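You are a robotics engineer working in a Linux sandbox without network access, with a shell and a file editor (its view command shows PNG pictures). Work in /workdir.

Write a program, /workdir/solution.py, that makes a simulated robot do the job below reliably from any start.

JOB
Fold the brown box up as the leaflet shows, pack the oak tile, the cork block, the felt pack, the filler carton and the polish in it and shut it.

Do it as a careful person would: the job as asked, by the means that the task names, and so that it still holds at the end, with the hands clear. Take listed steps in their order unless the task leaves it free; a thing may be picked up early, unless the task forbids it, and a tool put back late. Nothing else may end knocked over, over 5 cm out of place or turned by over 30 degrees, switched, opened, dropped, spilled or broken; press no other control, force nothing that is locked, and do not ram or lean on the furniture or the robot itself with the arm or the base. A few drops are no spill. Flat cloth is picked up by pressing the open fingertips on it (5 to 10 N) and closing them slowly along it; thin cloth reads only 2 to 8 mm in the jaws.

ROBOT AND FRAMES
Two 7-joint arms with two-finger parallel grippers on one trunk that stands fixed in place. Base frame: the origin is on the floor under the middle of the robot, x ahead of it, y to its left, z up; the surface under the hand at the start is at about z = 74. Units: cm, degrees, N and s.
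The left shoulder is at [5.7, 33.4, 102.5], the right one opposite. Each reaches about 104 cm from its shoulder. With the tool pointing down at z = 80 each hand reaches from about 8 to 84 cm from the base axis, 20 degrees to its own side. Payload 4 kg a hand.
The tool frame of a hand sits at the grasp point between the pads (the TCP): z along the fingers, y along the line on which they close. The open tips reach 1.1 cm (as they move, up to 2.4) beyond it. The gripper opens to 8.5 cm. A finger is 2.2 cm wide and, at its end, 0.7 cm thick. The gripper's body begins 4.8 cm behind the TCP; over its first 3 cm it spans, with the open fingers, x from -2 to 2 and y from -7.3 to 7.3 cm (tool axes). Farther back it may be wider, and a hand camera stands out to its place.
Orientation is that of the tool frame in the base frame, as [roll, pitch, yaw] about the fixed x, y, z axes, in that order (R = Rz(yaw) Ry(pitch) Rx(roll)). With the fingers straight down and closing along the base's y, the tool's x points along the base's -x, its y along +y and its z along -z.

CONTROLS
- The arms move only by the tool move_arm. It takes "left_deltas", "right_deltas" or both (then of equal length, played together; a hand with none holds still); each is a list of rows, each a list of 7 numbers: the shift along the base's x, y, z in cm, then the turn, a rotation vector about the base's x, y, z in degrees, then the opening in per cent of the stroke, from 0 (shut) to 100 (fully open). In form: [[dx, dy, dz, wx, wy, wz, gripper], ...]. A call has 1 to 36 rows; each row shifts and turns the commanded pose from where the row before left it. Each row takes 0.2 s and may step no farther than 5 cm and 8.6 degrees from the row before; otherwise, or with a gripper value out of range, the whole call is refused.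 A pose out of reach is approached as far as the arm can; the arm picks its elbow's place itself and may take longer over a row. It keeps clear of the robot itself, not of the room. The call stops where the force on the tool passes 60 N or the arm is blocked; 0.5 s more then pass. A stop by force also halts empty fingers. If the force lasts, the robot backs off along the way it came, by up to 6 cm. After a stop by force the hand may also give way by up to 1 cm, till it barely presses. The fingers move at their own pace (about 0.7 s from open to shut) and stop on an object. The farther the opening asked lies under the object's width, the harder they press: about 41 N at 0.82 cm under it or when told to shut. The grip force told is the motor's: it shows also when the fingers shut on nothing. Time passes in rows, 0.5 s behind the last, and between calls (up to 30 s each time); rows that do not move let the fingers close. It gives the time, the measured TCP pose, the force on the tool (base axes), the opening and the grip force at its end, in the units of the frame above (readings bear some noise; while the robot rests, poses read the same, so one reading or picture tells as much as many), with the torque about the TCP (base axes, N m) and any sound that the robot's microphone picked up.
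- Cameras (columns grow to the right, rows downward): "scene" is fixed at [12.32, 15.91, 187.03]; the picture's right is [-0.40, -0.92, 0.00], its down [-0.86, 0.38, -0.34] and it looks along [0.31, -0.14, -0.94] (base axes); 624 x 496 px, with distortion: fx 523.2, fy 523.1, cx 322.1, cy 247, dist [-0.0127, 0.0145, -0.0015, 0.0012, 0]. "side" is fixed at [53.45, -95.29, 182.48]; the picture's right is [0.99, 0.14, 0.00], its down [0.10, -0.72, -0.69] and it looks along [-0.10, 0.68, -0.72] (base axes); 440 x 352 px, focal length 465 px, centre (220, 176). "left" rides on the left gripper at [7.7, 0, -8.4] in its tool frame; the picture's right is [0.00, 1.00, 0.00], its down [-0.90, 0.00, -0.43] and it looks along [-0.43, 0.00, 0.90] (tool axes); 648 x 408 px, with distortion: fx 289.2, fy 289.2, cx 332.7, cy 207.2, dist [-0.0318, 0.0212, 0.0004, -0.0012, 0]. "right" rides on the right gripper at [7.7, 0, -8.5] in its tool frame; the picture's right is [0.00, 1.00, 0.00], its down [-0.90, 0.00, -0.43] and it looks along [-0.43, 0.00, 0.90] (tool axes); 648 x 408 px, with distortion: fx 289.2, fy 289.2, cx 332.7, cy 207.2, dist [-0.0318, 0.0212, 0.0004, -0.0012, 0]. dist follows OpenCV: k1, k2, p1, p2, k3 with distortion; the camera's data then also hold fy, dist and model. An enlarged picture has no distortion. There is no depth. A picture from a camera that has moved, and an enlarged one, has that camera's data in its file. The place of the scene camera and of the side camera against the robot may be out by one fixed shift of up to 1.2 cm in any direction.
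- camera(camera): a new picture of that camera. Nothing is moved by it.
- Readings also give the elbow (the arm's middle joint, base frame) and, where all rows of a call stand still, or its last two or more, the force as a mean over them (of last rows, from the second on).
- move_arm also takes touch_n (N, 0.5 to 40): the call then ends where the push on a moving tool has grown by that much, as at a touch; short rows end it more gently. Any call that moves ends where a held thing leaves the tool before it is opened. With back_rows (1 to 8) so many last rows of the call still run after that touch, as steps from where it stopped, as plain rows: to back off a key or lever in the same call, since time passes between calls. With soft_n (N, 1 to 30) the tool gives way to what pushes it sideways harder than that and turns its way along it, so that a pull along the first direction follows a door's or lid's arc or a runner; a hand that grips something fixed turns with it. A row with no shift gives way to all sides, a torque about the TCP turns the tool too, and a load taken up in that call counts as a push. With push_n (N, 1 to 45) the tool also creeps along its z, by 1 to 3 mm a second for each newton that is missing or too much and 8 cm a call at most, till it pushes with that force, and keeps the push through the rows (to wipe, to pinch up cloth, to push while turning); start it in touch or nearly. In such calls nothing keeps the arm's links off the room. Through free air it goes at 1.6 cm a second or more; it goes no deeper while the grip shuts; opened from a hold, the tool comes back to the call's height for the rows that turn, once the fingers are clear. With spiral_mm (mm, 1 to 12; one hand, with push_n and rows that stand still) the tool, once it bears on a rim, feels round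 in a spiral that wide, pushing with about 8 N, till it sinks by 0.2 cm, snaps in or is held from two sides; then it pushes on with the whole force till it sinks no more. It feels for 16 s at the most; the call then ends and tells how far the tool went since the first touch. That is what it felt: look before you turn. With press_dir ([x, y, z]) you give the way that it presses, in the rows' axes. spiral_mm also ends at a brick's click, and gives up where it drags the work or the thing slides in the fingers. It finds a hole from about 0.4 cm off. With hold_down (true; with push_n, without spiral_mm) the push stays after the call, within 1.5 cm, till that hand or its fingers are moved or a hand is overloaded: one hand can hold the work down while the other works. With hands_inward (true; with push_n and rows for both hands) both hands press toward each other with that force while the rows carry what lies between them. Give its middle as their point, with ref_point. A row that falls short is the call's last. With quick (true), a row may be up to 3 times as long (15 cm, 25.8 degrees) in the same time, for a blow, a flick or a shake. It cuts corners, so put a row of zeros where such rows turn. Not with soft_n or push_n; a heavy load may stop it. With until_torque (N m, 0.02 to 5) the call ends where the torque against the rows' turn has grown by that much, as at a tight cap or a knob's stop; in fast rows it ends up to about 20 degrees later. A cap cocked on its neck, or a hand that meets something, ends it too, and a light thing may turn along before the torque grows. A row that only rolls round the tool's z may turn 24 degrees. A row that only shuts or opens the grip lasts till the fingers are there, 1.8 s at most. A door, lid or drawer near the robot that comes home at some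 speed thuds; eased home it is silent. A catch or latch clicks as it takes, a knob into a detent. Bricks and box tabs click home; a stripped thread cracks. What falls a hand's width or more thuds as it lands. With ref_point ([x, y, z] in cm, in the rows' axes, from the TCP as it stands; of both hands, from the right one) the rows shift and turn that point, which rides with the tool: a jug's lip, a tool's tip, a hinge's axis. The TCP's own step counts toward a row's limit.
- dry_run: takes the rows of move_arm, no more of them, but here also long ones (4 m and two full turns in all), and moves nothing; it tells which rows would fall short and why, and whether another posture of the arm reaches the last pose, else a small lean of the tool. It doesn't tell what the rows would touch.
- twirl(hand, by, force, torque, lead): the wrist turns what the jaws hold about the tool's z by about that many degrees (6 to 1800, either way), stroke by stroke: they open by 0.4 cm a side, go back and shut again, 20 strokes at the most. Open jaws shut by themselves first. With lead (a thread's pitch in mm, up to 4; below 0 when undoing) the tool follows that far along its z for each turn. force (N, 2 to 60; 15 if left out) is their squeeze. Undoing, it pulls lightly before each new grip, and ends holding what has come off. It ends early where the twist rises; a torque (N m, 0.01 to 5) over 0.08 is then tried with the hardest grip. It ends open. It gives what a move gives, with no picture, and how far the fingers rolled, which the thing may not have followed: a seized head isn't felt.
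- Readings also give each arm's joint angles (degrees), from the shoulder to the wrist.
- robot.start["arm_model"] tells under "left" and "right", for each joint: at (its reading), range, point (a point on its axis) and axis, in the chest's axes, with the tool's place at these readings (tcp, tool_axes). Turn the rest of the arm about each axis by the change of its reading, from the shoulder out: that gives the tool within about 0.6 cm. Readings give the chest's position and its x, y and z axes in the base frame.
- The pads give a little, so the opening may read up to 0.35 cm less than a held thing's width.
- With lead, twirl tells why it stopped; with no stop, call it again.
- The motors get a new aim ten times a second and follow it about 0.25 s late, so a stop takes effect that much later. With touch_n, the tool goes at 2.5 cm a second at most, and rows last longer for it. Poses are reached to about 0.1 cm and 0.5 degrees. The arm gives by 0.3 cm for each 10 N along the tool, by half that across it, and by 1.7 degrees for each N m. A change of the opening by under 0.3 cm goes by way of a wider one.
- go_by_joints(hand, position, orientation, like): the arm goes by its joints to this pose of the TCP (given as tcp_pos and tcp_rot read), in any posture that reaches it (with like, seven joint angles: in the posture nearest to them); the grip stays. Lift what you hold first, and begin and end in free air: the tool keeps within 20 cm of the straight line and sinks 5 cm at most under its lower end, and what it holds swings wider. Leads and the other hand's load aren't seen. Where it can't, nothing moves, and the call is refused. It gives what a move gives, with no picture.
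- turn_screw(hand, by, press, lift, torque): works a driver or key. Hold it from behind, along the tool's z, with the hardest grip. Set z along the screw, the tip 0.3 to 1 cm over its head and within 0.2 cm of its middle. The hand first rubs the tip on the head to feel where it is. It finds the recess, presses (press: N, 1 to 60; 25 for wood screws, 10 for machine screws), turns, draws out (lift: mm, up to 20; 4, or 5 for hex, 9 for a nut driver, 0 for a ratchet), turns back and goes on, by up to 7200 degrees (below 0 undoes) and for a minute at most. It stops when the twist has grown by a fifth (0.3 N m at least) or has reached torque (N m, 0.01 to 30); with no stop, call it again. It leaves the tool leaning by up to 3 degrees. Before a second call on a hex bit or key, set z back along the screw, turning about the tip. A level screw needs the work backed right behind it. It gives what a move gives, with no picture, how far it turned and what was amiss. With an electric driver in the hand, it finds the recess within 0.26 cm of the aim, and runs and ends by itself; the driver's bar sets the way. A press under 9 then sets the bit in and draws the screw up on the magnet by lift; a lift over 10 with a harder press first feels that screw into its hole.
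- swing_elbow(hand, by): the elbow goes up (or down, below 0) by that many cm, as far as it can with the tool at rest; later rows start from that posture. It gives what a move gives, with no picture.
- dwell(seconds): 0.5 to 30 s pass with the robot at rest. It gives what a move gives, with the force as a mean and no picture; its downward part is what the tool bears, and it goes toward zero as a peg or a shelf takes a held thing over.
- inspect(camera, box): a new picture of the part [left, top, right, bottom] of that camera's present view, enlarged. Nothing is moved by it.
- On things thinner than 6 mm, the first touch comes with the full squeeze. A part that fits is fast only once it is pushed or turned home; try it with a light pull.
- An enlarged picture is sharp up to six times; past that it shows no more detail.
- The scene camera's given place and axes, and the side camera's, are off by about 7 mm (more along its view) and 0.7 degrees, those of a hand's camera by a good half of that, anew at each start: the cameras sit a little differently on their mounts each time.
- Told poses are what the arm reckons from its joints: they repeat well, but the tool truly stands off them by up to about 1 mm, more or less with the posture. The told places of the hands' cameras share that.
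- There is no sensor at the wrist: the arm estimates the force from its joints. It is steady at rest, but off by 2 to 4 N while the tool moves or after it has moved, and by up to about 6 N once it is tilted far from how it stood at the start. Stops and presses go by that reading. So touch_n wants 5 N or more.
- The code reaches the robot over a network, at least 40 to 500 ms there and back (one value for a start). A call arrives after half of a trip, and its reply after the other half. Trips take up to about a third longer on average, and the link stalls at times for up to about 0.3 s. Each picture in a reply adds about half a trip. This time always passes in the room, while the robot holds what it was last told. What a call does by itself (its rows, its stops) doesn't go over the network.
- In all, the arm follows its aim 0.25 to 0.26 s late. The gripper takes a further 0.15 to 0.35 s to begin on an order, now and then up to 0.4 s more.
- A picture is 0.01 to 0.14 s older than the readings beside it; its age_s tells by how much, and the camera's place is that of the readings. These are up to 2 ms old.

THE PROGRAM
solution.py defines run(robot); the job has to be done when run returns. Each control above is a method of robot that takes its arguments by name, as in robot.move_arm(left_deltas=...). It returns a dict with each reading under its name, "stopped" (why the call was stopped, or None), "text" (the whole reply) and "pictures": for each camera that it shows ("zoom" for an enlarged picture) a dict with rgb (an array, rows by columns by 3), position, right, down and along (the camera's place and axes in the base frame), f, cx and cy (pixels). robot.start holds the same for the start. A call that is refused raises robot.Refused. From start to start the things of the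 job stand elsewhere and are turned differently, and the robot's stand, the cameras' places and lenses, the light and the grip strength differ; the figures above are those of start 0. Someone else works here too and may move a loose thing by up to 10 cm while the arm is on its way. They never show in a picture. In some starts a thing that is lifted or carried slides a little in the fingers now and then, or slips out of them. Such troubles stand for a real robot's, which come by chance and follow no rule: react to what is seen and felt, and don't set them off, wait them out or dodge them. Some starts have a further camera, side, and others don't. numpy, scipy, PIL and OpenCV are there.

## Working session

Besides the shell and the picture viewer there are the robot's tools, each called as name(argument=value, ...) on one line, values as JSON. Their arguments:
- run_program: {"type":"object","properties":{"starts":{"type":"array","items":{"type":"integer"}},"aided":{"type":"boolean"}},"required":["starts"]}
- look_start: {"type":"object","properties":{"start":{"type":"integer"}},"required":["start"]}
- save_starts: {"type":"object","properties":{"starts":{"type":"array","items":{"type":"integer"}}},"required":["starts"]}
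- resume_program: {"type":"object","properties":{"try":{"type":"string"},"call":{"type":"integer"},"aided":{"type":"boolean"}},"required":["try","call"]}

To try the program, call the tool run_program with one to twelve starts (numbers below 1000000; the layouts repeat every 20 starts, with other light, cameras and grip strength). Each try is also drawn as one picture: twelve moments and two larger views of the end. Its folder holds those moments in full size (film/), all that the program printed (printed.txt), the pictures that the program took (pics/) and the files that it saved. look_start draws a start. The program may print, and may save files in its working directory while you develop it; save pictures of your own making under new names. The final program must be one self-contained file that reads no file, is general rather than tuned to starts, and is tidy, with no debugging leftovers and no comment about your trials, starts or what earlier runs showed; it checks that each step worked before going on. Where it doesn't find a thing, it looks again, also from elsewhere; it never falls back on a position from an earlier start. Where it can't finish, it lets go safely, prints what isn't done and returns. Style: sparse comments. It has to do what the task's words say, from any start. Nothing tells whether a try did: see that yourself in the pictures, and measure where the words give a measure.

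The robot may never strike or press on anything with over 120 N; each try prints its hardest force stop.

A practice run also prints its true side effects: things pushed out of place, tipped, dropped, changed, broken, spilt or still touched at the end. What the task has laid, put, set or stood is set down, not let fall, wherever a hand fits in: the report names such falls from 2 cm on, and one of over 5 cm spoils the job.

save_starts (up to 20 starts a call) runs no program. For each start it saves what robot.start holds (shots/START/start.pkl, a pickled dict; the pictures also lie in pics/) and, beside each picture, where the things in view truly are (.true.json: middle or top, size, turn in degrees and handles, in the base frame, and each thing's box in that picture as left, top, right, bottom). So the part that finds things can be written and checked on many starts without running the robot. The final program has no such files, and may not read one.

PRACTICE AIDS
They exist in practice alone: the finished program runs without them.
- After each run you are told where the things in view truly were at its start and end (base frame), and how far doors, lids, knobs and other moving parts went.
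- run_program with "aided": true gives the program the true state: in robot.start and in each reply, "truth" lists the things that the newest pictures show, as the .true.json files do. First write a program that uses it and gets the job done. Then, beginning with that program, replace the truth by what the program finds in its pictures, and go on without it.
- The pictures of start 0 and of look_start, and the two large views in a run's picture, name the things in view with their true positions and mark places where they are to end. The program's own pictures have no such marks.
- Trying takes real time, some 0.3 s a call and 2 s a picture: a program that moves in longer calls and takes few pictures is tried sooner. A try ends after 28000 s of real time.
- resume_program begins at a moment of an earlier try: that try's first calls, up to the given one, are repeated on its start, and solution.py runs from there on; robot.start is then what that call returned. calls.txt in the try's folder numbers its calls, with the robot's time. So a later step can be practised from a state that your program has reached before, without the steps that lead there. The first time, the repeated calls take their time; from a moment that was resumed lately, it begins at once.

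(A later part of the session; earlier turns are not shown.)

```bash
cd /workdir && ls runs | tail -15 && cat runs/078_start113/printed.txt && grep -n camera runs/078_start113/calls.txt | head -80; ls runs/078_start113
```

```text
077_start3019
077_start3021
077_start3035
077_start3058
077_start3075
078_start110
078_start111
078_start112
078_start113
078_start114
078_start115
078_start116
078_start117
078_start118
078_start119
Could not pack the oak tile: it is not in its place
Could not check the packing: the fingers have met something on their way down
Could not check the packing: the fingers have met something on their way down
Could not check the packing: the fingers have met something on their way down
Could not check the packing: the fingers have met something on their way down
Could not check the packing: the fingers have met something on their way down
Could not check the packing: the fingers have met something on their way down
Could not check the packing: the fingers have met something on their way down
The left hand did not get clear: a place is out of reach
Not done: check the packing, shut the lid
4:4 16.2 s camera
5:5 16.5 s camera
6:6 16.8 s camera
7:7 17.1 s camera
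10:10 48.3 s camera
11:11 48.6 s camera
12:12 48.9 s camera
13:13 49.2 s camera
24:24 75.4 s camera
25:25 75.7 s camera
26:26 75.9 s camera
27:27 76.2 s camera
29:29 84.1 s camera
30:30 84.4 s camera
31:31 84.7 s camera
32:32 85.0 s camera
44:44 110.6 s camera
45:45 110.9 s camera
46:46 111.2 s camera
47:47 111.5 s camera
49:49 123.3 s camera
50:50 123.5 s camera
51:51 123.8 s camera
52:52 124.1 s camera
58:58 143.0 s camera
59:59 143.2 s camera
60:60 143.5 s camera
61:61 143.8 s camera
64:64 156.8 s camera
65:65 157.1 s camera
66:66 157.4 s camera
67:67 157.7 s camera
73:73 177.0 s camera
74:74 177.3 s camera
75:75 177.6 s camera
76:76 177.9 s camera
79:79 187.4 s camera
80:80 187.7 s camera
81:81 187.9 s camera
82:82 188.2 s camera
88:88 208.7 s camera
89:89 208.9 s camera
90:90 209.2 s camera
91:91 209.5 s camera
94:94 218.8 s camera
95:95 219.1 s camera
96:96 219.4 s camera
97:97 219.7 s camera
103:103 238.5 s camera
104:104 238.8 s camera
105:105 239.1 s camera
106:106 239.3 s camera
108:108 244.8 s camera
109:109 245.1 s camera
110:110 245.4 s camera
111:111 245.7 s camera
116:116 256.9 s camera
117:117 257.2 s camera
118:118 257.5 s camera
119:119 257.8 s camera
126:126 276.9 s camera
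127:127 277.2 s camera
128:128 277.5 s camera
129:129 277.8 s camera
131:131 286.2 s camera
132:132 286.5 s camera
133:133 286.7 s camera
134:134 287.0 s camera
151:151 314.9 s camera
152:152 315.1 s camera
153:153 315.4 s camera
154:154 315.7 s camera
157:157 324.4 s camera
158:158 324.8 s camera
159:159 325.1 s camera
160:160 325.3 s camera
169:169 349.8 s camera
170:170 350.1 s camera
171:171 350.4 s camera
172:172 350.6 s camera
calls.txt
film
film.png
pics
printed.txt
solution.py
```

```bash
cd /workdir && cat job.py
```

```text
def posed(points, A, opening=0):
    return [(np.array(point, float), A, opening) for point in points]


def holds(hand, u, v, *further):
    """Ways for a shut hand to press the card on the table, and to go on to further points."""
    leans = grid([-24, -16, -8, 0, 8], OUTWARD[hand] * np.array([0, 8, 16, 24, 30]))
    return [Option(0.015 * lean @ lean, posed([(u, v, CRUISE), (u, v, CARD), *further], attitude(cam, lean)))
            for cam in (0, 90, 180, 270) for lean in leans]


def on_lid(u, *links, face=CARD / 2):
    """A place on the outer face of the back wall or of the lid; each link is a bend and a length."""
    point, total = np.array([u, WALL_V, CARD / 2]), 0.0
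    for bend, length in links:
        total += bend
        ray = cos(total) * V + sin(total) * UP
        point = point + length * ray
    return point + face * np.cross(ray, U)


def with_room(choices):
    if choices[0].room < -0.8:
        raise Trouble('there is no room for the hand')
    return choices


class Job(Bench):
    """The steps of the job. Each raises Trouble unless it has worked."""

    def __init__(self, robot):
        super().__init__(robot)
        self.room_in_front = 8
        self.missed_grasps = 0

    def press_point(self, holder, push):
        spot, A, _ = holder.poses[1]
        give = self.give(holder.hand) @ push
        return spot - sole(A) * UP + give / max(1, np.linalg.norm(give) / MOST_GIVE), A

    def hold_down(self, holder, push, first=None, second=None):
        """Puts the holding hand down in two moves, which the other hand may share."""
        spot, A = self.press_point(holder, np.zeros(3))
        self.move({holder.hand: [(spot + 0.8 * UP, A)], **(first or {})})
        way = [self.press_point(holder, -2 * UP), self.press_point(holder, push)]
        self.move({holder.hand: way, **(second or {})}, step=0.8)

    def slide(self, holder, shift):
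        """Draws what is under the holding hand along the table."""
        self.hold_down(holder, -10 * UP)
        self.move({holder.hand: [self.aimed(holder.hand) + shift]}, step=0.8)
        self.rise()
        self.look()

    def make_room(self, plan, out):
        """Takes the hands to an edge of the card, sliding the card away from whatever lies too close to that edge."""
        work, holder = self.take_places(plan)
        if work.room < 0.1:
            self.slide(holder, -2.5 * out)
            work, holder = self.take_places(plan)
        return work, holder

    def press_on(self, hand, goal, way, most):
        """Makes up for the arm's give until the tips are level with the goal along that way."""
        for _ in range(4):
            short = (goal - self.tip(hand)) @ way
            if short < 0.07 or -self.force(hand) @ way > most:
                break
            self.move({hand: [self.aimed(hand) + min(1.2 * short, 0.6) * way]})

    def check_bends(self, expected, slack):
        self.rise()
        self.look(expected)
        for name, bend in expected.items():
            if self.bends[name] < bend - slack:
                raise Trouble(f'the {name} is bent by only {self.bends[name]:.0f} degrees')

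    def lift_edge(self, work, holder, hinge, out, width, angle, push, heave):
        """Presses the finger tips against a flat panel's edge and takes it up by friction."""
        hand, A = work.hand, work.poses[0][1]
        lead = at_height(leading_point(A, -out), sole(A))
        edge = hinge + width * out - lead
        C = self.give(hand)
        grounded = edge - (0.15 + 4 * C[2, 2]) * UP
        self.hold_down(holder, 0.45 * push * out - 40 * UP,
                       {hand: [(edge + 0.7 * out + 0.8 * UP, A)]}, {hand: [grounded + 0.7 * out]})
        if self.tip(hand)[2] < edge[2] - 0.22:
            # The finger is beyond the table's edge.
            grounded = edge + 0.08 * UP
        way = [grounded + 0.7 * out, grounded - 0.5 * out, grounded - 0.1 * out - C @ (push * out)]
        self.move({hand: way}, step=0.7, rest=1)
        arc, lengths = [], np.append(np.arange(-0.15, 1, 0.2), np.arange(1.1, np.radians(angle) * width + 0.25, 0.5))
        for a in np.degrees(lengths / width):
            ray, normal = cos(a) * out + sin(a) * UP, cos(a) * UP - sin(a) * out
            arc.append(hinge + (width - 0.1) * ray - lead + C @ (heave * np.clip(a / 6, 0, 1) * normal - push * ray))
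        self.move({hand: arc}, rest=1)

    def fold_panel(self, name, width, places, hold_spot, angle, seconds):
        """Lifts a flat panel at one of the places along it, and bends it so far that it stays up when it has sprung back."""
        _, out, crease, _ = PANELS[name]
        along = np.abs(np.cross(UP, out))
        options = []
        for place, flip, inward, aside in grid(places, [0, 180], range(0, 21, 4), range(-21, 22, 7)):
            hinge = crease * out + place * along
            points = [hinge + reach * out + z * UP for reach, z in ((width + 1.8, 7), (width + 1.8, 0), (1, 3.5), (-2, 1))]
            options.append(Option(0.3 * abs(place - np.mean(places)) + 0.6 * inward + 0.03 * inward ** 2 + 0.02 * aside ** 2,
                                  posed(points, attitude(bearing(out) + flip, aside * along - inward * out)), hinge))

        def helps(hand, hinge):
            return holds(hand, *hold_spot(hinge @ along + 2 * OUTWARD[hand]))
        work, holder = self.make_room(lambda: self.plan(dict.fromkeys(HANDS, options), helps), out)
        hand, hinge, A = work.hand, work.detail, work.poses[0][1]
        if self.bends[name] < 20:
            self.lift_edge(work, holder, hinge, out, width, 48, 18, 5)
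        else:
            self.hold_down(holder, 7 * out - 40 * UP)
        C = self.give(hand)
        shank = -unit((A[:, 2] @ out) * out + A[2, 2] * UP)

        def carrying(bend, push=0.0, heave=0.0):
            """The tips' place while the panel lies on the side of the fingers."""
            ray, normal = cos(bend) * out + sin(bend) * UP, cos(bend) * UP - sin(bend) * out
            edge = hinge + CARD / 2 * (UP - normal) + width * ray
            touch = edge - 1.1 * (shank if shank @ normal > 0 else ray)
            return touch - leading_point(A, -out) + C @ (heave * normal - push * ray)
        low = at_height(carrying(16) + 0.5 * out, 0.2 - sole(A))
        way = [(self.tip(hand), A), carrying(45) + 0.9 * out + UP, low + 1.5 * UP + 0.3 * out, low]
        way += [carrying(a, np.interp(a, [45, 90], [6, 0]), np.interp(a, [20, 35, 130], [1, 5, 7]))
                for a in np.linspace(21, angle, 10)]
        self.move({hand: way}, step=1.8)
        until = self.last['time_s'] + seconds
        self.press_on(hand, carrying(angle), cos(angle) * UP - sin(angle) * out, 32)
        self.wait_until(until)
        self.move({hand: [carrying(a) for a in np.linspace(angle, 0.5 * angle, 5)[1:]] + [carrying(0.5 * angle) + out]})

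    def fold_side(self, side):
        name = SIDES[side] + ' side'
        self.fold_panel(name, WALL, (-7, -3.5, 0, 3.5, 7), lambda v: (-5 * side, np.clip(v, -8, 8)), 154, 7)
        self.bends.update({f'{SIDES[side]} {end} ear': -40 for end in ('front', 'back')})
        self.check_bends({name: 90}, 15)

    def fold_wing(self, side):
        name = SIDES[side] + ' wing'
        self.fold_panel(name, WING, (22.5, 27, 31.5), lambda v: (-4.5 * side, np.clip(v, 19, 31)), 156, 7)
        self.check_bends({name: 94}, 14)

    def fold_flap(self):
        self.fold_panel('flap', FLAP, (-6, -3, 0, 3, 6), lambda u: (0.5 * u, 18), 100, 0)
        self.check_bends({'flap': 51}, 20)

    def fold_ear(self, side, end):
        """Sweeps an ear round its crease, into the box."""
        def sweep(A):
            start = np.array([side * (15.8 + 4 * max(0, side * A[0, 2])), end * 12.4, 2.3])
            way = [at_height(start, 6), start]
            for a in np.linspace(-8, 162, 11):
                ray, normal = cos(a) * end * V - sin(a) * side * U, -sin(a) * end * V - cos(a) * side * U
                # The rising finger keeps the ear's lower edge out of the slots in the floor.
                height = np.interp(a, [5, 60, 115, 160], [1.8, 2.2, 3.7, 2.7])
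                hinge = np.array([side * (SIDE_U + CARD), end * EAR_V, height])
                stout = max((PAD @ A.T @ normal).max(), 1.4 * abs(A[:, 1] @ normal)) + abs(A[:, 2] @ normal)
                way.append(hinge + 4.3 * ray - (stout + CARD / 2) * normal + A[:, 2])
            return posed(way + [way[-1] + 3.2 * ray], A)
        options = [Option(0.01 * (inward ** 2 + aside ** 2) + 2 * excess(inward, 0.5 * aside),
                          sweep(attitude(cam, [-side * inward, end * aside])))
                   for cam, inward, aside in grid(range(0, 360, 90), range(0, 29, 4), [8, 16, 24, 32])]
        works = {hand: [option._replace(cost=option.cost + 20 * (OUTWARD[hand] != end)) for option in options]
                 for hand in HANDS}
        work, holder = self.take_places(lambda: self.plan(
            works, lambda hand, _: holds(hand, -6 * side, 3 * end) if OUTWARD[hand] == end else holds(hand, 0, -6 * end)))
        self.hold_down(holder, -28 * UP, {work.hand: work.poses[:2]})
        if self.move({work.hand: work.poses[2:-1]}, rest=14, touch_n=16):
            raise Trouble('the ear has caught on something')
        self.move({work.hand: work.poses[-1:]})
        self.check_bends({f'{SIDES[side]} {"back" if end > 0 else "front"} ear': 90}, 28)

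    def raise_front(self):
        """Raises the front wall and bends the inner wall over the ears."""
        options = [Option(0.6 * abs(u) + 0.02 * aside ** 2,
                          posed([(u, -23, CRUISE), (u, -22.9, 0), (u, -12, 9), (u, -8, 5)], attitude(cam, [aside, 0])), u)
                   for u, cam, aside in grid([0, -2.5, 2.5, -5.65, 5.65, -8.6, 8.6], [90, 270], [-15, -8, 0, 8])]
        work, holder = self.make_room(lambda: self.plan({'right': options}, lambda hand, u: holds(hand, 0.55 * u, 6)), -V)
        hand, u, A = work.hand, work.detail, work.poses[0][1]
        hinge, width = np.array([u + leading_point(A, V)[0], -WALL_V, 0]), INNER_EDGE - WALL_V + CARD * (4 < abs(u) < 7.3)
        if self.bends['front wall'] < 15:
            self.lift_edge(work, holder, hinge, -V, width, 33, 11, 2.5)
            self.take_views()
            bend = locate_bend(self.views, self.pose, {**self.bends, 'front wall': 15}, 'front wall')
            if bend < 15 and self.force(hand) @ V > -4:
                raise Trouble('its edge has not come up')
            self.call('dwell', seconds=2)
            stages, slack = [(8, 22), (20, 36), (35, 40), (52, 42), (68, 44, 3.6)], 11
        else:
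            self.hold_down(holder, -5 * V - 40 * UP)
            stages, slack = [(wall, 90 - wall, -1.2) for wall in (20, 40, 60, 80)] + [(86, 55, 1.5)], 22

        def pushing(wall, curl, reach=4.2):
            """The tips' place at that reach from the wall's top crease; a short reach makes that crease take the bend."""
            top = hinge + CARD / 2 * UP + WALL * (sin(wall) * UP - cos(wall) * V)
            ray = sin(wall + curl) * UP - cos(wall + curl) * V
            touch = top + (5.3 * ray - 1.2 * UP if wall + curl < 90 else reach * ray) - CARD / 2 * np.cross(ray, U)
            return touch - leading_point(A, V if wall + curl <= 180 else -V)
        low = np.array([u, -WALL_V - width - 1.7, 0.05 - sole(A)])
        self.move({hand: [(self.tip(hand), A), self.tip(hand) - 1.5 * V + UP, low + 4 * UP, low + 0.5 * UP, low]})
        stages += [(80, 52, 3), (85, 70, 3), (86, 92, 5.3), (88, 107, 3.5)]
        self.move({hand: [low + V] + [pushing(*stage) for stage in stages]}, step=0.9, rest=15)
        self.rise([hand], 12)
        self.check_bends({'front wall': 51, 'wall top': 53}, slack)

    def lock_front(self):
        """Rolls the front wall with one finger on either side of it, pinches the roll flat and presses the tabs home."""
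        def inner_pad(A, v, z, opening, tilt=0):
            spin = turn(tilt * U)
            return np.array([0, v, z - sole(A)]) - spin @ [0, opening / 2, shortening(opening)], spin @ A, opening
        stages = [(v, z, 5.8)
                  for v, z in ((-16, 12), (-16, 7.8), (-12.7, 7.8), (-9.9, 7.9), (-8.2, 6.8), (-7.2, 5.2), (-7.2, 3))]
        if self.failed:
            # A wall that is curled already has to be raised by the outer finger.
            stages = [(v, z, 8.5, 40) for v, z in ((-14.5, 12.5), (-14.5, 6.8), (-12.5, 6.3), (-9.5, 6.3), (-8.3, 6.6))]
            stages += [(-7.6, 7.2, 7.5, 40), (-7, 7.2, 6, 40), (-6.9, 5.6, 5, 28), (-7, 3.9, 4.4, 10)]
        stages += [(-7.4, 2, 4), (-8.2, 1, 2.8)]
        options = [Option(0.02 * aside ** 2, [inner_pad(attitude(cam, [aside, 0]), *stage) for stage in stages])
                   for cam, aside in grid([0, 180], [-15, -8, 0])]
        work, holder = self.take_places(lambda: self.plan({'right': options}, lambda hand, _: holds(hand, 0, 6)))
        hand, A = work.hand, work.poses[-1][1]
        pad = partial(inner_pad, A)
        self.hold_down(holder, -5 * V - 40 * UP, {hand: work.poses[:2]})
        for pose in work.poses[2:]:
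            self.persist({hand: [pose]}, step=1.0)

        def pinch(pull):
            """Tells whether the roll is flat. A slight lift keeps the tabs from jamming on the floor."""
            self.persist({hand: [pad(-10.3 - pull, self.tip(hand)[2] + sole(A) + 0.15 + 0.2 * pull, 0)]}, rest=3)
            return self.reading(hand, 'width') < 1.3
        for _ in range(3):
            flat = any(map(pinch, (0.0, 0.5, 1.0, 1.5)))
            self.persist({hand: [pad(-8.8, 1, 3)]}, rest=3)
            if flat:
                break
        self.persist({hand: [pad(-8.8, 7, 3)]})
        if not flat:
            raise Trouble('the roll does not go flat')
        top = np.array([0, -10.2, WALL + CARD - sole(A)])
        self.move({hand: [(top + 1.5 * UP, A, 0)]}, rest=2)
        for push in (25, 35, 45):
            self.move({hand: [top, top - self.give(hand) @ (push * UP)]}, step=0.8, rest=8)
            if self.clicks >= 2:
                break
        self.bends.update(LOCKED)
        self.check_bends({'front wall': 90}, 10)
        if not self.clicks:
            raise Trouble('the tabs have not clicked')
        self.bends.update(LOCKED)
        self.fast.update(LOCKED)

    def raise_back(self):
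        """Pinches the flap and draws the lid up taut, so that the back wall's crease takes the bend."""
        def pinching(u, A, angle, opening=0):
            lid = min(0.35 * angle, 13.0)
            A = turn(0.19 * angle * U) @ A
            return on_lid(u, (angle - lid, WALL), (lid, LID), face=0) - 1.4 * A[:, 2], A, opening
        options = []
        for u, cam, aside in grid([0, -5], [0, 180], range(-30, 1, 6)):
            A = attitude(cam, [aside, 0])
            poses = [pinching(u, A, *stage) for stage in ((0, 7), (60, 0), (105, 0))]
            options.append(Option(0.01 * aside ** 2 + 0.1 * abs(u), posed([at_height(poses[0][0], 7)], A, 7) + poses, u))
        work, holder = self.take_places(lambda: self.plan({'left': options}, lambda hand, u: holds(hand, 0.5 * u, 0)))
        hand, pose = work.hand, partial(pinching, work.detail, work.poses[0][1])
        self.hold_down(holder, -32 * UP, {hand: [pose(0, 7)]})
        self.move({hand: [pose(0, opening) for opening in (5.1, 3.4, 1.7, 0)]}, rest=4)
        if not self.grips(hand):
            raise Trouble('the flap is not between the fingers')
        C = self.give(hand)
        way = [(p + C @ (4 * unit((p - WALL_V * V) * [0, 1, 1])), A) for p, A, _ in map(pose, np.linspace(0, 105, 11))]
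        self.move({hand: way}, step=2.0, rest=25)
        self.move({hand: [pose(angle) for angle in (92, 80, 68)]})
        p, A, _ = pose(66)
        self.move({hand: [(p, A, 6)] * 4 + [p - 5 * A[:, 2]]})
        self.bends.update({'flap': 34, 'lid': -2})
        self.check_bends({'back wall': 30}, 15)

    def grasps(self, hand, name, shift=0 * UP):
        """Ways to take a thing across its width and to set it into its place, leaning about the line between the pads."""
        pose, size, lie = self.things[name]
        centre, yaw = at_height(self.to_box(pose), lie[2]) + shift, pose[2] - self.pose[2]
        slope = turn(turn(yaw * UP) @ at_height(lie, 0))
        *slot, slot_yaw = SLOTS[name]
        width, options = size[1], []
        for cam, lean, flip, room in grid(yaw + np.arange(0, 360, 30 if name == TIN else 90 if size[0] == width else 180),
                                          range(-36, 37, 9), [0, 180], [2.2, 1.2]):
            A, B = (attitude(way, lean * heading(way)) for way in (cam, slot_yaw + flip))
            above = (0.3 - sole(A)) * UP
            take = centre + slope @ (above + shortening(width) * A[:, 2])
            put = np.append(slot, CARD) + above + shortening(width) * B[:, 2]
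            poses = posed([take + 6 * slope @ UP, take], slope @ A, width + room)
            poses += posed([put + 7 * UP, put], B, width + 0.7)
            cost = 0.03 * lean ** 2 + 12 * (2.2 - room) + excess(0, OUTWARD[hand] * centre[1])
            options.append(Option(cost, poses, len(options)))
        return options

    def uncover(self):
        """Draws the box off what may lie under its raised lid, into the room that the front wall has left."""
        if self.room_in_front:
            works = {hand: holds(hand, 0, self.room_in_front, CARD * UP) for hand in HANDS}
            holder, _ = self.take_places(lambda: self.plan_alone(works, self.obstacles()))
            shift, self.room_in_front = -self.room_in_front * V, 0
            self.slide(holder, shift)

    def free_up(self, name):
        """Slides a thing that cannot be taken where it lies to where it can. That lays one flat that stands too tall."""
        top, obstacles, (pose, (_, _, height), _) = self.top(name, 0), self.obstacles(but=name), self.things[name]
        tree, along = cKDTree(obstacles), heading(pose[2] - self.pose[2])

        def cost(shift):
            way = [top + s * self.axes @ shift for s in (0.5, 1)]
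            foot = way[1] - height * UP
            ground = max(sum(view.read(view.likeness[kind], foot).mean() for kind in ('table', 'card', name))
                         for view in self.views)
            grasp = min(self.rank(hand, self.grasps(hand, name, shift), obstacles)[0].cost for hand in HANDS)
            return (np.linalg.norm(shift) + grasp + 200 * excess(1, tree.query(way)[0].min()) + 300 * excess(0.8, ground)
                    + 100 * self.under_lid(name, shift) + 100 * (height > WALL) * abs(unit(shift) @ along))
        shift = min((length * heading(way) for length, way in grid([3, 6, 11], range(0, 360, 45))), key=cost)
        middle = self.to_box(top.mean(0))
        # The raised lid sinks to the table under the finger.
        spot = at_height(middle, min(middle[2], CARD + height)) if middle[1] > WALL_V else middle
        options = [Option(0.01 * lean @ lean, posed([middle + 4 * UP, spot, spot + shift], attitude(cam, lean)))
                   for cam in range(0, 360, 90) for lean in grid(range(-36, 13, 12), range(-24, 25, 12))]
        choices = self.plan_alone(dict.fromkeys(HANDS, options), obstacles)
        self.go_to(with_room(choices))
        if not self.look():
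            self.slide(choices[0], shift)

    def pick_up(self, name):
        def plan():
            return self.plan_alone({hand: self.grasps(hand, name) for hand in HANDS}, self.obstacles(but=name))

        def awkward():
            return self.under_lid(name) or self.things[name].size[2] > WALL
        if not (name in self.things or self.seek(name)) or self.under_lid(name):
            self.uncover()
        if name not in self.things:
            raise Trouble('it is not to be seen')
        work = plan()[0]
        if work.cost > 75 or work.room < 0.1 or awkward() or self.missed_grasps > 1:
            self.missed_grasps = 0
            self.free_up(name)
        work, helper = self.take_places(lambda: with_room(plan()))
        if awkward():
            raise Trouble('it lies under the lid or stands on its edge')
        work = work._replace(poses=self.grasps(work.hand, name)[work.detail].poses)
        hand, (over, take, _, _), size = work.hand, work.poses, self.things.pop(name).size
        if name not in self.in_sight:
            raise Trouble('it is no longer there')
        self.missed_grasps += 1
        self.move({hand: [over, take[0] + 2.5 * unit(over[0] - take[0])]}, step=2.0)
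        self.move({hand: [take]}, step=0.5, touch_n=10)
        if self.tip(hand)[2] > take[0][2] + 0.7:
            raise Trouble('the fingers have met something on their way down')
        self.move({hand: [(self.aimed(hand), None, size[1] - 0.7)]}, rest=3)
        if not self.grips(hand) or self.reading(hand, 'width') > size[1] + 0.25:
            self.move({hand: [(self.aimed(hand), None, take[2])]}, rest=3)
            raise Trouble('it is not squarely and alone between the fingers')
        self.missed_grasps = 0
        return size, work, helper

    def slid(self, name, size, work):
        """How far the held thing lies off the middle of the pads, beyond what its place has room for."""
        put, A, _ = work.poses[3]
        view = next(view for view in self.views if view.camera == work.hand)
        middle = at_height(SLOTS[name], CARD) + self.tip(work.hand) - put
        pose = at_height(self.to_base(middle), self.pose[2] + SLOTS[name][2])
        pose, score = locate_thing(view, view.likeness[name], name, size, pose, 0, middle[2])
        along = unit(at_height(A[:, 0], 0))
        offset = (score > 0.5) * (self.to_box(pose) - middle) @ along
        return (offset - np.clip(offset, -0.6, 0.6)) * along

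    def put_in(self, name, size, work, helper):
        hand, (_, _, above, (put, A, opening)) = work.hand, work.poses
        self.reach({hand: Goal(*above[:2], self.opening[hand], work.swivel),
                    helper.hand: Goal(*helper.poses[0], helper.swivel)})
        self.look()
        put = put - self.slid(name, size, work)
        self.move({hand: [at_height(put, above[0][2]), (put + 3 * UP, A)]}, step=2.0)
        if not self.grips(hand):
            raise Slip('it has slipped from the fingers')
        self.move({hand: [put - 0.3 * UP]}, step=0.4, touch_n=7)
        self.move({hand: [(self.tip(hand), None, opening)]}, rest=3)
        self.move({hand: [self.aimed(hand) - 3 * A[:, 2]]})
        self.rise([hand], 12)
        self.things[name] = Thing(at_height(self.to_base(put), self.pose[2] + SLOTS[name][2]), size, CARD * UP)
        self.astray.discard(name)

    def in_place(self, name):
        return name in self.things and np.abs(self.to_box(self.things[name].pose) - SLOTS[name])[:2].max() < 1.2

    def pack(self, name):
        self.put_in(name, *self.pick_up(name))
        self.look({'back wall': 30})
        if not (name in self.in_sight or self.seek(name)) or not self.in_place(name):
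            raise Trouble('it is not in its place')

    def check_packing(self):
        for name in SIZES:
            if not self.in_place(name):
                self.pack(name)
        self.things.clear()

    def shut_lid(self):
        """Swings the lid over, pushes its flap in behind the front wall and presses the lid home."""
        if self.failed:
            self.look({'lid': 60, 'back wall': 87, 'flap': 60})
        low = np.clip(self.bends['back wall'] + 0.8 * self.bends['lid'] - 15, 8, 30)

        def sweep(u, A):
            way = [on_lid(u, (wall, WALL), (0, LID)) + 2.8 * A[:, 2] for wall in np.linspace(low, 48, 4)]
            stages = (54, 6, 17.5), (72, 4, 16), (84, 6, 9), (92, 12, 7.5), (92, 25, 6.2), (92, 40, 5.2), (93, 55, 5.2)
            way += [on_lid(u, (wall, WALL), (lid, s)) for wall, lid, s in stages]
            return np.maximum(np.array([way[0] + 4 * V] + way) - leading_point(A, -V), [-np.inf, -np.inf, 1.5])

        def tucks(hand, u):
            on_wall = [(u / 2, -10.9, CRUISE), (u / 2, -10.9, WALL - 0.53)]
            return [Option(0.02 * aside ** 2, posed(on_wall, attitude(270, [aside, -33]))
                           + posed([(u / 2, -17.5, 4.5)], attitude(270, [aside, 0]))) for aside in (0, -6, -12)]
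        options = []
        for u, aside in grid([0, -3, -6], range(-24, 1, 6)):
            A = attitude(90, [aside, 35])
            options.append(Option(0.03 * aside ** 2 + abs(u), posed([*sweep(u, A), (u, -3, 6)], A), u))
        work, helper = self.take_places(lambda: self.plan({'left': options}, tucks))
        u, A, (before, B, _) = work.detail, work.poses[0][1], helper.poses[2]

        def pressing(lid, s, push):
            return on_lid(u, (92, WALL), (lid, s)) - leading_point(A, V) - self.give('left') @ (push * UP)
        self.hold_down(helper, -20 * UP)
        self.move({'left': work.poses[:-1]}, step=2.0)
        p = self.tip('right')
        self.move({'right': [p, p + UP, before + 2.5 * UP, (before, B)]})
        self.move({'left': [pressing(lid, 3, 6) for lid in (62, 72)]}, step=0.5)
        C, D = self.give('left'), self.give('right')
        backstop, top = self.aimed('left'), np.array([before[0], -10.2, WALL + CARD - sole(B)])
        self.move({'right': [before + 1.5 * V]})
        idle = self.force('right')
        stages = (2, -3.3, -0.7), (4, -2.3, 0.6), (7, 0, 0.6)
        self.move({'left': [backstop - C @ (push * V) for push, _, _ in stages],
                   'right': [top + [0, v, z] + D @ (push * V) for push, v, z in stages]}, step=0.4, rest=2)
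        if (idle - self.force('right')) @ V < 3 and self.bends['lid'] < 75:
            raise Trouble('the finger has missed the flap')
        guide = top + D @ (4 * V - 20 * UP)
        self.move({'right': [guide]}, step=0.6)
        p = self.tip('left')
        self.move({'left': [p, p + 2 * UP, pressing(56, 14, 0)]})
        for lid, lean in ((68, 0), (72, 5), (75, 10), (78, 12), (81, 12)):
            self.move({'left': [pressing(lid, 14, 5)], 'right': [(guide, turn(lean * U) @ B)]}, step=0.8)
        p = self.tip('right')
        self.move({'right': [p, p + 0.5 * UP - 0.6 * V, p + UP - 3 * V]}, step=1.0)
        self.move({'left': [pressing(87.5, 14.3, 4)]}, step=0.8, rest=30)
        self.bends.update({'back wall': 90, 'lid': 90, 'flap': 90})
        self.rise(height=16)
        self.go_to_lookouts(-90)
        self.check_bends({'lid': 90}, 8)

    def steps(self):
        return {'fold the near side up': partial(self.fold_side, -1),
                'fold the far side up': partial(self.fold_side, 1),
                'fold the far front ear in': partial(self.fold_ear, 1, -1),
                'fold the near front ear in': partial(self.fold_ear, -1, -1),
                'fold the far back ear in': partial(self.fold_ear, 1, 1),
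                'fold the near back ear in': partial(self.fold_ear, -1, 1),
                'raise the front wall': self.raise_front,
                'lock the front wall': self.lock_front,
                'fold the near wing up': partial(self.fold_wing, -1),
                'fold the far wing up': partial(self.fold_wing, 1),
                'fold the flap up': self.fold_flap,
                'raise the back wall': self.raise_back,
                **{'pack the ' + name: partial(self.pack, name) for name in SIZES},
                'check the packing': self.check_packing,
                'shut the lid': self.shut_lid}

    def attempt(self, title, step):
        self.failed = []
        for tries in range(7):
            try:
                if tries:
                    self.look()
                step()
                return True
            except Trouble as trouble:
                print(f'Could not {title}: {trouble}')
                self.failed += self.chosen
                self.let_go()
        return False


def run(robot):
    job = Job(robot)
    steps = {'find the box': job.survey, **job.steps()}
    for title, step in list(steps.items()):
        if not job.attempt(title, step):
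            print('Not done: ' + ', '.join(steps))
            return
        del steps[title]
    print('The box is folded, packed and shut.')
```

```bash
cd /workdir && cat plan.py; cat looks.py; cat my/t33.py
```

```text
Thing = namedtuple('Thing', 'pose size lie')
Sighting = namedtuple('Sighting', 'fitness merit thing')
Option = namedtuple('Option', 'cost poses detail', defaults=[None])
Route = namedtuple('Route', 'cost way swivels spheres touchy')
Choice = namedtuple('Choice', 'cost hand poses detail swivel spheres room')


class Bench(Rig):
    """Keeps track of what is on the table, and finds ways for the arms among it."""

    def __init__(self, robot):
        super().__init__(robot)
        self.offsets = {camera: np.zeros(6) for camera in robot.start['pictures']}
        self.views = [View(camera, picture, self.offsets) for camera, picture in robot.start['pictures'].items()]
        self.former_views = []
        self.bends = dict.fromkeys(PANELS, 0.0)
        self.fast = set()
        self.things = {}
        self.in_sight, self.astray, self.never_seen = set(), set(), set(SIZES)
        self.leaflet = None
        self.chosen, self.failed = (), []

    def take_views(self):
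        self.former_views = self.views
        self.views = [View(camera, self.call('camera', camera=camera)['pictures'][camera], self.offsets)
                      for camera in self.offsets]

    def find_box(self, span=(12.5, 12.5, 37.5)):
        """Tells whether the box is in the pictures."""
        guess = locate_box(self.views, self.pose, self.bends, span)
        guesses = [self.pose] + [guess] * differ(guess, self.pose, (1.2, 1.2, 3))
        fits = [fit_box(self.views, guess, self.bends, self.fast) for guess in guesses]
        pose, bends, count = max(fits, key=lambda fit: fit[2])
        if count > 50:
            self.pose, self.bends = pose, bends
        return count > 50

    def pixels(self, view, *kinds, off=()):
        """The pixels that look like one of the kinds, off the leaflet, the upright panels and the given things."""
        panels = [placed(SLABS[name] @ R.T + t, self.pose)
                  for name, (R, t) in frames(self.bends).items() if abs(R[2, 2]) < 0.7]
        things = [self.top(name, 0) for name in off]
        covered = view.cover([placed(LEAFLET[LEAFLET[:, 2] > 2], self.leaflet)] + panels + things)
        return np.minimum(sum(view.likeness[kind] for kind in kinds), 1 - covered)

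    def flat_sightings(self, name, known, span):
        for view in self.views:
            own, level = self.pixels(view, name, off=set(self.things) - {name}), 0
            pose, score = locate_thing(view, own, name, known.size, known.pose, span, level)
            u, v, _ = self.to_box(pose)
            if abs(u) < SIDE_U and -WALL_V < v < FLAP_V:
                level = CARD
                pose, score = locate_thing(view, own, name, known.size, pose, 0, level)
            score *= view.trust(pose)
            yield Sighting(score, score, Thing(pose, known.size, level * UP))

    def fallen_sightings(self, name, known, span):
        """A fallen thing may stand on its side or lie aslant on something, and the tin may show its bare base."""
        kinds = [name] + ['metal'] * (name == TIN)
        sights = [(view, self.pixels(view, *kinds), self.pixels(view, 'table', 'card'))
                  for view in self.views + self.former_views]
        length, width, height = SIZES[name]
        sizes = [SIZES[name]] + [(length, height, width)] * (name != TIN)
        for (view, own, _), size in product(sights[:len(self.views)], sizes):
            pose, score = locate_thing(view, own, name, size, known.pose, span, known.lie[2])
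            if score > 0.3:
                top = at_height(pose, TABLE + known.lie[2] + size[2])
                pose, lie, area = locate_fallen(sights, name, size, top, pose[2], view.position)
                score = fitness(view, own, name, size, [pose], lie)[0] * view.trust(pose)
                yield Sighting(score, area, Thing(pose, size, lie))

    def find_thing(self, name, span=13):
        known = self.things.get(name, Thing(self.pose, SIZES[name], np.zeros(3)))
        sightings = self.fallen_sightings if name in self.astray else self.flat_sightings
        good = [sighting for sighting in sightings(name, known, span) if sighting.fitness > (0.67 if span > 13 else 0.55)]
        self.in_sight.discard(name)
        if good:
            self.things[name] = max(good, key=lambda sighting: sighting.merit).thing
            self.in_sight.add(name)
            self.never_seen.discard(name)

    def look(self, expected=()):
        """Finds the box, the bends that were worked on and the things anew. Tells whether anything has moved."""
        pose, things = self.pose, dict(self.things)
        self.take_views()
        for _ in range(2 if expected else 1):
            self.bends.update(expected)
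            for name in expected:
                self.bends[name] = locate_bend(self.views, self.pose, self.bends, name)
            if not self.find_box() and not self.find_box((35, 35, 60)):
                raise Trouble('the box is not to be seen')
        for name in things:
            self.find_thing(name)
        for name in sorted(self.never_seen):
            self.find_thing(name, 70)
        return differ(self.pose, pose, (1, 1, 3)) or len(self.things) > len(things) or any(
            differ(new.pose[:2], old.pose[:2], 1.7) or differ(new.lie, old.lie, (20, 20, 1.7)) or new.size != old.size
            for new, old in zip(self.things.values(), things.values()))

    def survey(self):
        """Looks at the blank with the hands turned two ways, which also tells how the cameras sit on their mounts."""
        before = None
        for cam in (90, 0, 90, 0, None):
            if self.find_box((22.5, 35, 45)):
                self.leaflet = locate_leaflet(self.views, self.pose)
                place = fit_box([view for view in self.views if view.camera == 'scene'], self.pose, self.bends)[0]
                if before and not differ(place, before[0], (0.6, 0.6, 1)):
                    self.pose = fit_box(before[1] + self.views, self.pose, self.bends, calibrate=True)[0]
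                    break
                before = place, self.views
            if cam is None:
                raise Trouble('the box blank is not to be found')
            self.go_to_lookouts(cam)
            self.take_views()
        self.leaflet = locate_leaflet(before[1] + self.views, self.pose)
        for views in (before[1], self.views):
            self.views = views
            for name in SIZES:
                self.find_thing(name, 70)

    def seek(self, name):
        """Looks for a lost thing from several places. Tells whether it was found."""
        self.astray.add(name)
        for cam, spread in ((90, 0), (90, 22), (0, 12), (-90, 8)):
            self.go_to_lookouts(cam, spread)
            self.look({'back wall': 30})
            self.find_thing(name, 70)
            if name in self.in_sight:
                return True
        return False

    def top(self, name, *outsets):
        pose, size, lie = self.things[name]
        return placed(propped(top_rim(name, size, *outsets), lie), pose)

    def raised_card(self, panels):
        points = np.vstack([part for name, part in zip(PANELS, folded(FIELDS, self.bends)) if name in panels])
        return placed(points[points[:, 2] > 1], self.pose)

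    def under_lid(self, name, shift=0 * UP):
        apart = self.raised_card(('lid', 'flap'))[:, None] - self.top(name, 0) - self.axes @ shift
        return bool(np.any((np.linalg.norm(apart[..., :2], axis=-1) < 1.2) & (apart[..., 2] > 1.5)))

    def obstacles(self, box=True, but=None):
        """Points in the base frame on the leaflet, the things and, if asked, the box's raised panels."""
        parts = [np.zeros((1, 3))]
        if self.leaflet is not None:
            parts.append(placed(LEAFLET - 0.5 * U, self.leaflet))
        parts += [self.top(name, 0, -1, -2) - down * UP for name in self.things if name != but for down in (0, 1)]
        if box:
            ground = {'back wall', 'lid'} if but in self.astray and not self.under_lid(but) else set()
            parts.append(self.raised_card(set(PANELS) - ground))
        return np.vstack(parts)

    def rank(self, hand, options, obstacles):
        """Weighs each option with each place of the elbow, and sorts them."""
        tips, attitudes, openings = (np.array([[pose[k] for pose in option.poses] for option in options]) for k in range(3))
        tree, choices = cKDTree(obstacles), []
        for swivel, dislike in SWIVELS.items():
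            joints, strain, spheres = self.posture(hand, tips, attitudes, openings, swivel)
            room = (tree.query(spheres[..., :3], distance_upper_bound=8)[0] - spheres[..., 3]).min(-1)
            roll = np.abs(joints[:, 0, 6] - self.reading(hand, 'joint angles')[6])
            wound = np.ptp(joints, axis=1).max(-1) > 300
            costs = (strain + 40 * excess(0.8, room)).max(1) + dislike + 0.03 * roll + 100 * wound
            for tip, A, _ in (choice.poses[0] for choice in self.failed if choice.hand == hand):
                costs += 6 * (np.abs(tips[:, 0] - tip).max(1) < 1) + 6 * (np.abs(attitudes[:, 0] - A).max((1, 2)) < 0.1)
            choices += [Choice(option.cost + cost, hand, option.poses, option.detail, swivel, shape.reshape(-1, 4), least)
                        for option, cost, shape, least in zip(options, costs, spheres, room.min(1))]
        return sorted(choices, key=lambda choice: choice.cost)

    def plan(self, works, helps, obstacles=None):
        """Picks one hand's option from works, and the other's from helps(hand, detail), so that they go together."""
        obstacles = self.obstacles(box=False) if obstacles is None else obstacles
        least, best, helpers = np.inf, None, {}
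        for hand, options in works.items():
            for work in self.rank(hand, options, obstacles)[:30]:
                if work.cost > least:
                    break
                key = hand, str(work.detail)
                if key not in helpers:
                    helpers[key] = self.rank(OTHER[hand], helps(OTHER[hand], work.detail), self.obstacles())
                for helper in helpers[key]:
                    if work.cost + helper.cost > least:
                        break
                    room = gap(work.spheres, helper.spheres)
                    cost = work.cost + helper.cost + 15 * excess(3, room) + excess(7, room)
                    if cost < least:
                        least, best = cost, (work, helper)
        return best

    def plan_alone(self, works, obstacles):
        return self.plan(works, lambda hand, _: self.lookouts(hand), obstacles)

    @staticmethod
    def lookouts(hand, cam=90, spread=0):
        """Places over the hand's own end of the box."""
        out = OUTWARD[hand]
        return [Option(0.3 * (abs(u) + v), [(np.array([u, 6 + out * (16 + spread + v), 18.0]), attitude(-out * cam), 0)])
                for u in (6, 0, -6, -12) for v in (0, 8, 16)]

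    def route(self, hand, goal, roll, count, bulge, obstacles):
        """A way that bulges aside and clears the obstacles. It is touchy if a straying elbow would straighten the wrist."""
        share = np.linspace(0, 1, count)[:, None]
        p, A = self.aimed(hand), self.att(hand)
        tips = p + share * (goal.tip - p) + np.sqrt(sin(180 * share).clip(0)) * bulge
        attitudes = turn(share * rotvec_between(A[:, 2], goal.attitude[:, 2])) @ A @ turn(share * roll * UP)
        swivels = np.linspace(self.swivel(hand), goal.swivel, count)
        widest = max(goal.opening, self.opening[hand])
        spheres = self.posture(hand, tips, attitudes, widest, swivels)[2][:, :len(HAND_SHAPE) - 3, None]
        near = np.linalg.norm(spheres[..., :2] - obstacles[:, :2], axis=-1) < spheres[..., 3] + 4
        need = tips[:, 2] + (near * (obstacles[:, 2] + 2 + spheres[..., 3] - spheres[..., 2])).max((1, 2))
        raised = np.where(need > tips[:, 2], need, 0)
        tips[:, 2] = np.max([need, np.append(raised[1:], 0), np.append(0, raised[:-1])], 0)
        _, strain, spheres = self.posture(hand, tips, attitudes, goal.opening, swivels)
        cost = strain.max() + 0.3 * np.linalg.norm(bulge) + 0.3 * tips[:, 2].max()
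        bend = min(self.posture(hand, tips, attitudes, 0, swivels + stray)[0][:, 5].min() for stray in (-30, -15, 15, 30))
        way = [(tip, A, goal.opening) for tip, A in zip(tips, attitudes)] + [goal.tip]
        return Route(cost, way, swivels, spheres[1:-1], bend < 18)

    def travel(self, goals):
        rolls, count = {}, 4
        for hand, goal in goals.items():
            A = self.att(hand)
            tilt = rotvec_between(A[:, 2], goal.attitude[:, 2])
            roll = bearing(goal.attitude[:, 0] @ turn(tilt) @ A)
            wanted = OUTWARD[hand] * (self.posture(hand, *goal)[0][6] - self.reading(hand, 'joint angles')[6])
            rolls[hand] = roll + 360 * round((wanted - roll) / 360)
            rows = max(np.linalg.norm([*tilt, rolls[hand]]) / 8.2, np.linalg.norm(goal.tip - self.aimed(hand)) / 3.5)
            count = max(count, int(rows) + 2)
        obstacles = self.obstacles()
        routes = [[self.route(hand, goals[hand], rolls[hand], count, np.array([u, OUTWARD[hand] * v, 0]), obstacles)
                   for u, v in ((0, 0), (0, 8), (-8, 0), (8, 0), (-8, 10), (0, 18))] for hand in HANDS]
        pairs = list(product(*routes))
        left, right = pairs[np.argmin([a.cost + b.cost + 10 * excess(4, gap(a.spheres, b.spheres)) for a, b in pairs])]
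        stride = 5 if left.touchy or right.touchy else count + 1
        for end in range(stride, count + 1 + stride, stride):
            self.move({'left': left.way[end - stride:end], 'right': right.way[end - stride:end]}, step=4.8)
            for hand, route in zip(HANDS, (left, right)):
                self.set_elbow(hand, route.swivels[min(end, count - 1)])
                self.settle(hand)

    def reach(self, goals):
        """Takes both hands to their goals through free air."""
        self.rise()
        for hand in HANDS:
            self.settle(hand)
            joints = self.reading(hand, 'joint angles')
            if joints[5] < 0 or (joints[1] < 0 and abs(joints[0]) > 45):
                self.rise([hand], 24)
                self.unwind(hand)
        self.travel(goals)

    def settle(self, hand):
        """In free air, takes the hand's measured pose for its aim if the two have come apart."""
        (p, R), (q, S) = self.aim[hand], self.measured(hand)
        if np.linalg.norm(p - q) > 0.5 or np.linalg.norm(rotvec(R @ S.T)) > 2:
            self.aim[hand] = q, S

    def go_to(self, choices):
        self.chosen = choices
        self.reach({choice.hand: Goal(*choice.poses[0], choice.swivel) for choice in choices})

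    def go_to_lookouts(self, *how):
        self.go_to(self.plan({'left': self.lookouts('left', *how)}, lambda hand, _: self.lookouts(hand, *how)))

    def take_places(self, plan):
        """Goes to the first poses of what plan() picks and looks; plans anew if something was moved meanwhile."""
        for _ in range(4):
            choices = plan()
            self.go_to(choices)
            if not self.look():
                return choices
        raise Trouble('things keep moving')

    def let_go(self):
        """Sets down or frees whatever the hands hold, and lifts them off the work, the one that holds it down last."""
        for hand in sorted(HANDS, key=lambda hand: -self.tip(hand)[2] - 5 * self.reading(hand, 'width')):
            try:
                if self.grips(hand):
                    width = self.reading(hand, 'width')
                    if width > 1.4:
                        with suppress(Trouble):
                            self.move({hand: [at_height(self.tip(hand), -1)]}, step=0.5, touch_n=8)
                    self.move({hand: [(self.tip(hand), None, width + 1.2)]}, rest=4)
                self.move({hand: [self.tip(hand), self.tip(hand) - 3 * self.att(hand)[:, 2]]})
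                self.rise([hand])
            except Trouble as trouble:
                print(f'The {hand} hand did not get clear: {trouble}')
# looks.py run cols scale call[:cams]...  -> my/m.png with the pictures of the look that ended at that call
import sys,glob,os
from mont import mont
def pics(run):
    run=sorted(glob.glob(f'runs/{run}*'))[-1]
    fs=sorted((f for f in glob.glob(run+'/pics/*.png') if not os.path.basename(f).startswith('000')),key=lambda f:int(os.path.basename(f).split('_')[0]))
    ns=[int(l.split()[0]) for l in open(run+'/calls.txt') if l.split()[-1] in('camera','inspect')]
    return dict(zip(ns[-len(fs):],fs))
def look(run,n):
    p=pics(run); out=[]
    while n in p and len(out)<4: out.insert(0,p[n]); n-=1
    return out
if __name__=='__main__':
    fs=[]
    for a in sys.argv[4:]:
        n,_,c=a.partition(':'); fs+=[f for f in look(sys.argv[1],int(n)) if not c or any(f.endswith(x+'.png') for x in c.split(','))]
    mont(fs,'my/m.png',int(sys.argv[2]),float(sys.argv[3]))
import sys,glob,os
sys.path.insert(0,'.')
import cv2,numpy as np,json
from util import load
tiles=[]
for d in sorted(glob.glob(f'runs/{sys.argv[1]}_*')):
    fs=sorted((f for f in glob.glob(d+'/pics/*_right.png')),key=lambda f:int(os.path.basename(f).split('_')[0]))
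    im=cv2.resize(cv2.imread(fs[-int(sys.argv[2])]),None,fx=0.6,fy=0.6,interpolation=cv2.INTER_AREA)
    cv2.putText(im,d[14:],(5,22),0,0.8,(0,0,255),2); tiles.append(im)
while len(tiles)%4: tiles.append(0*tiles[0])
cv2.imwrite('my/m.png',np.vstack([np.hstack(tiles[k:k+4]) for k in range(0,len(tiles),4)]))
```

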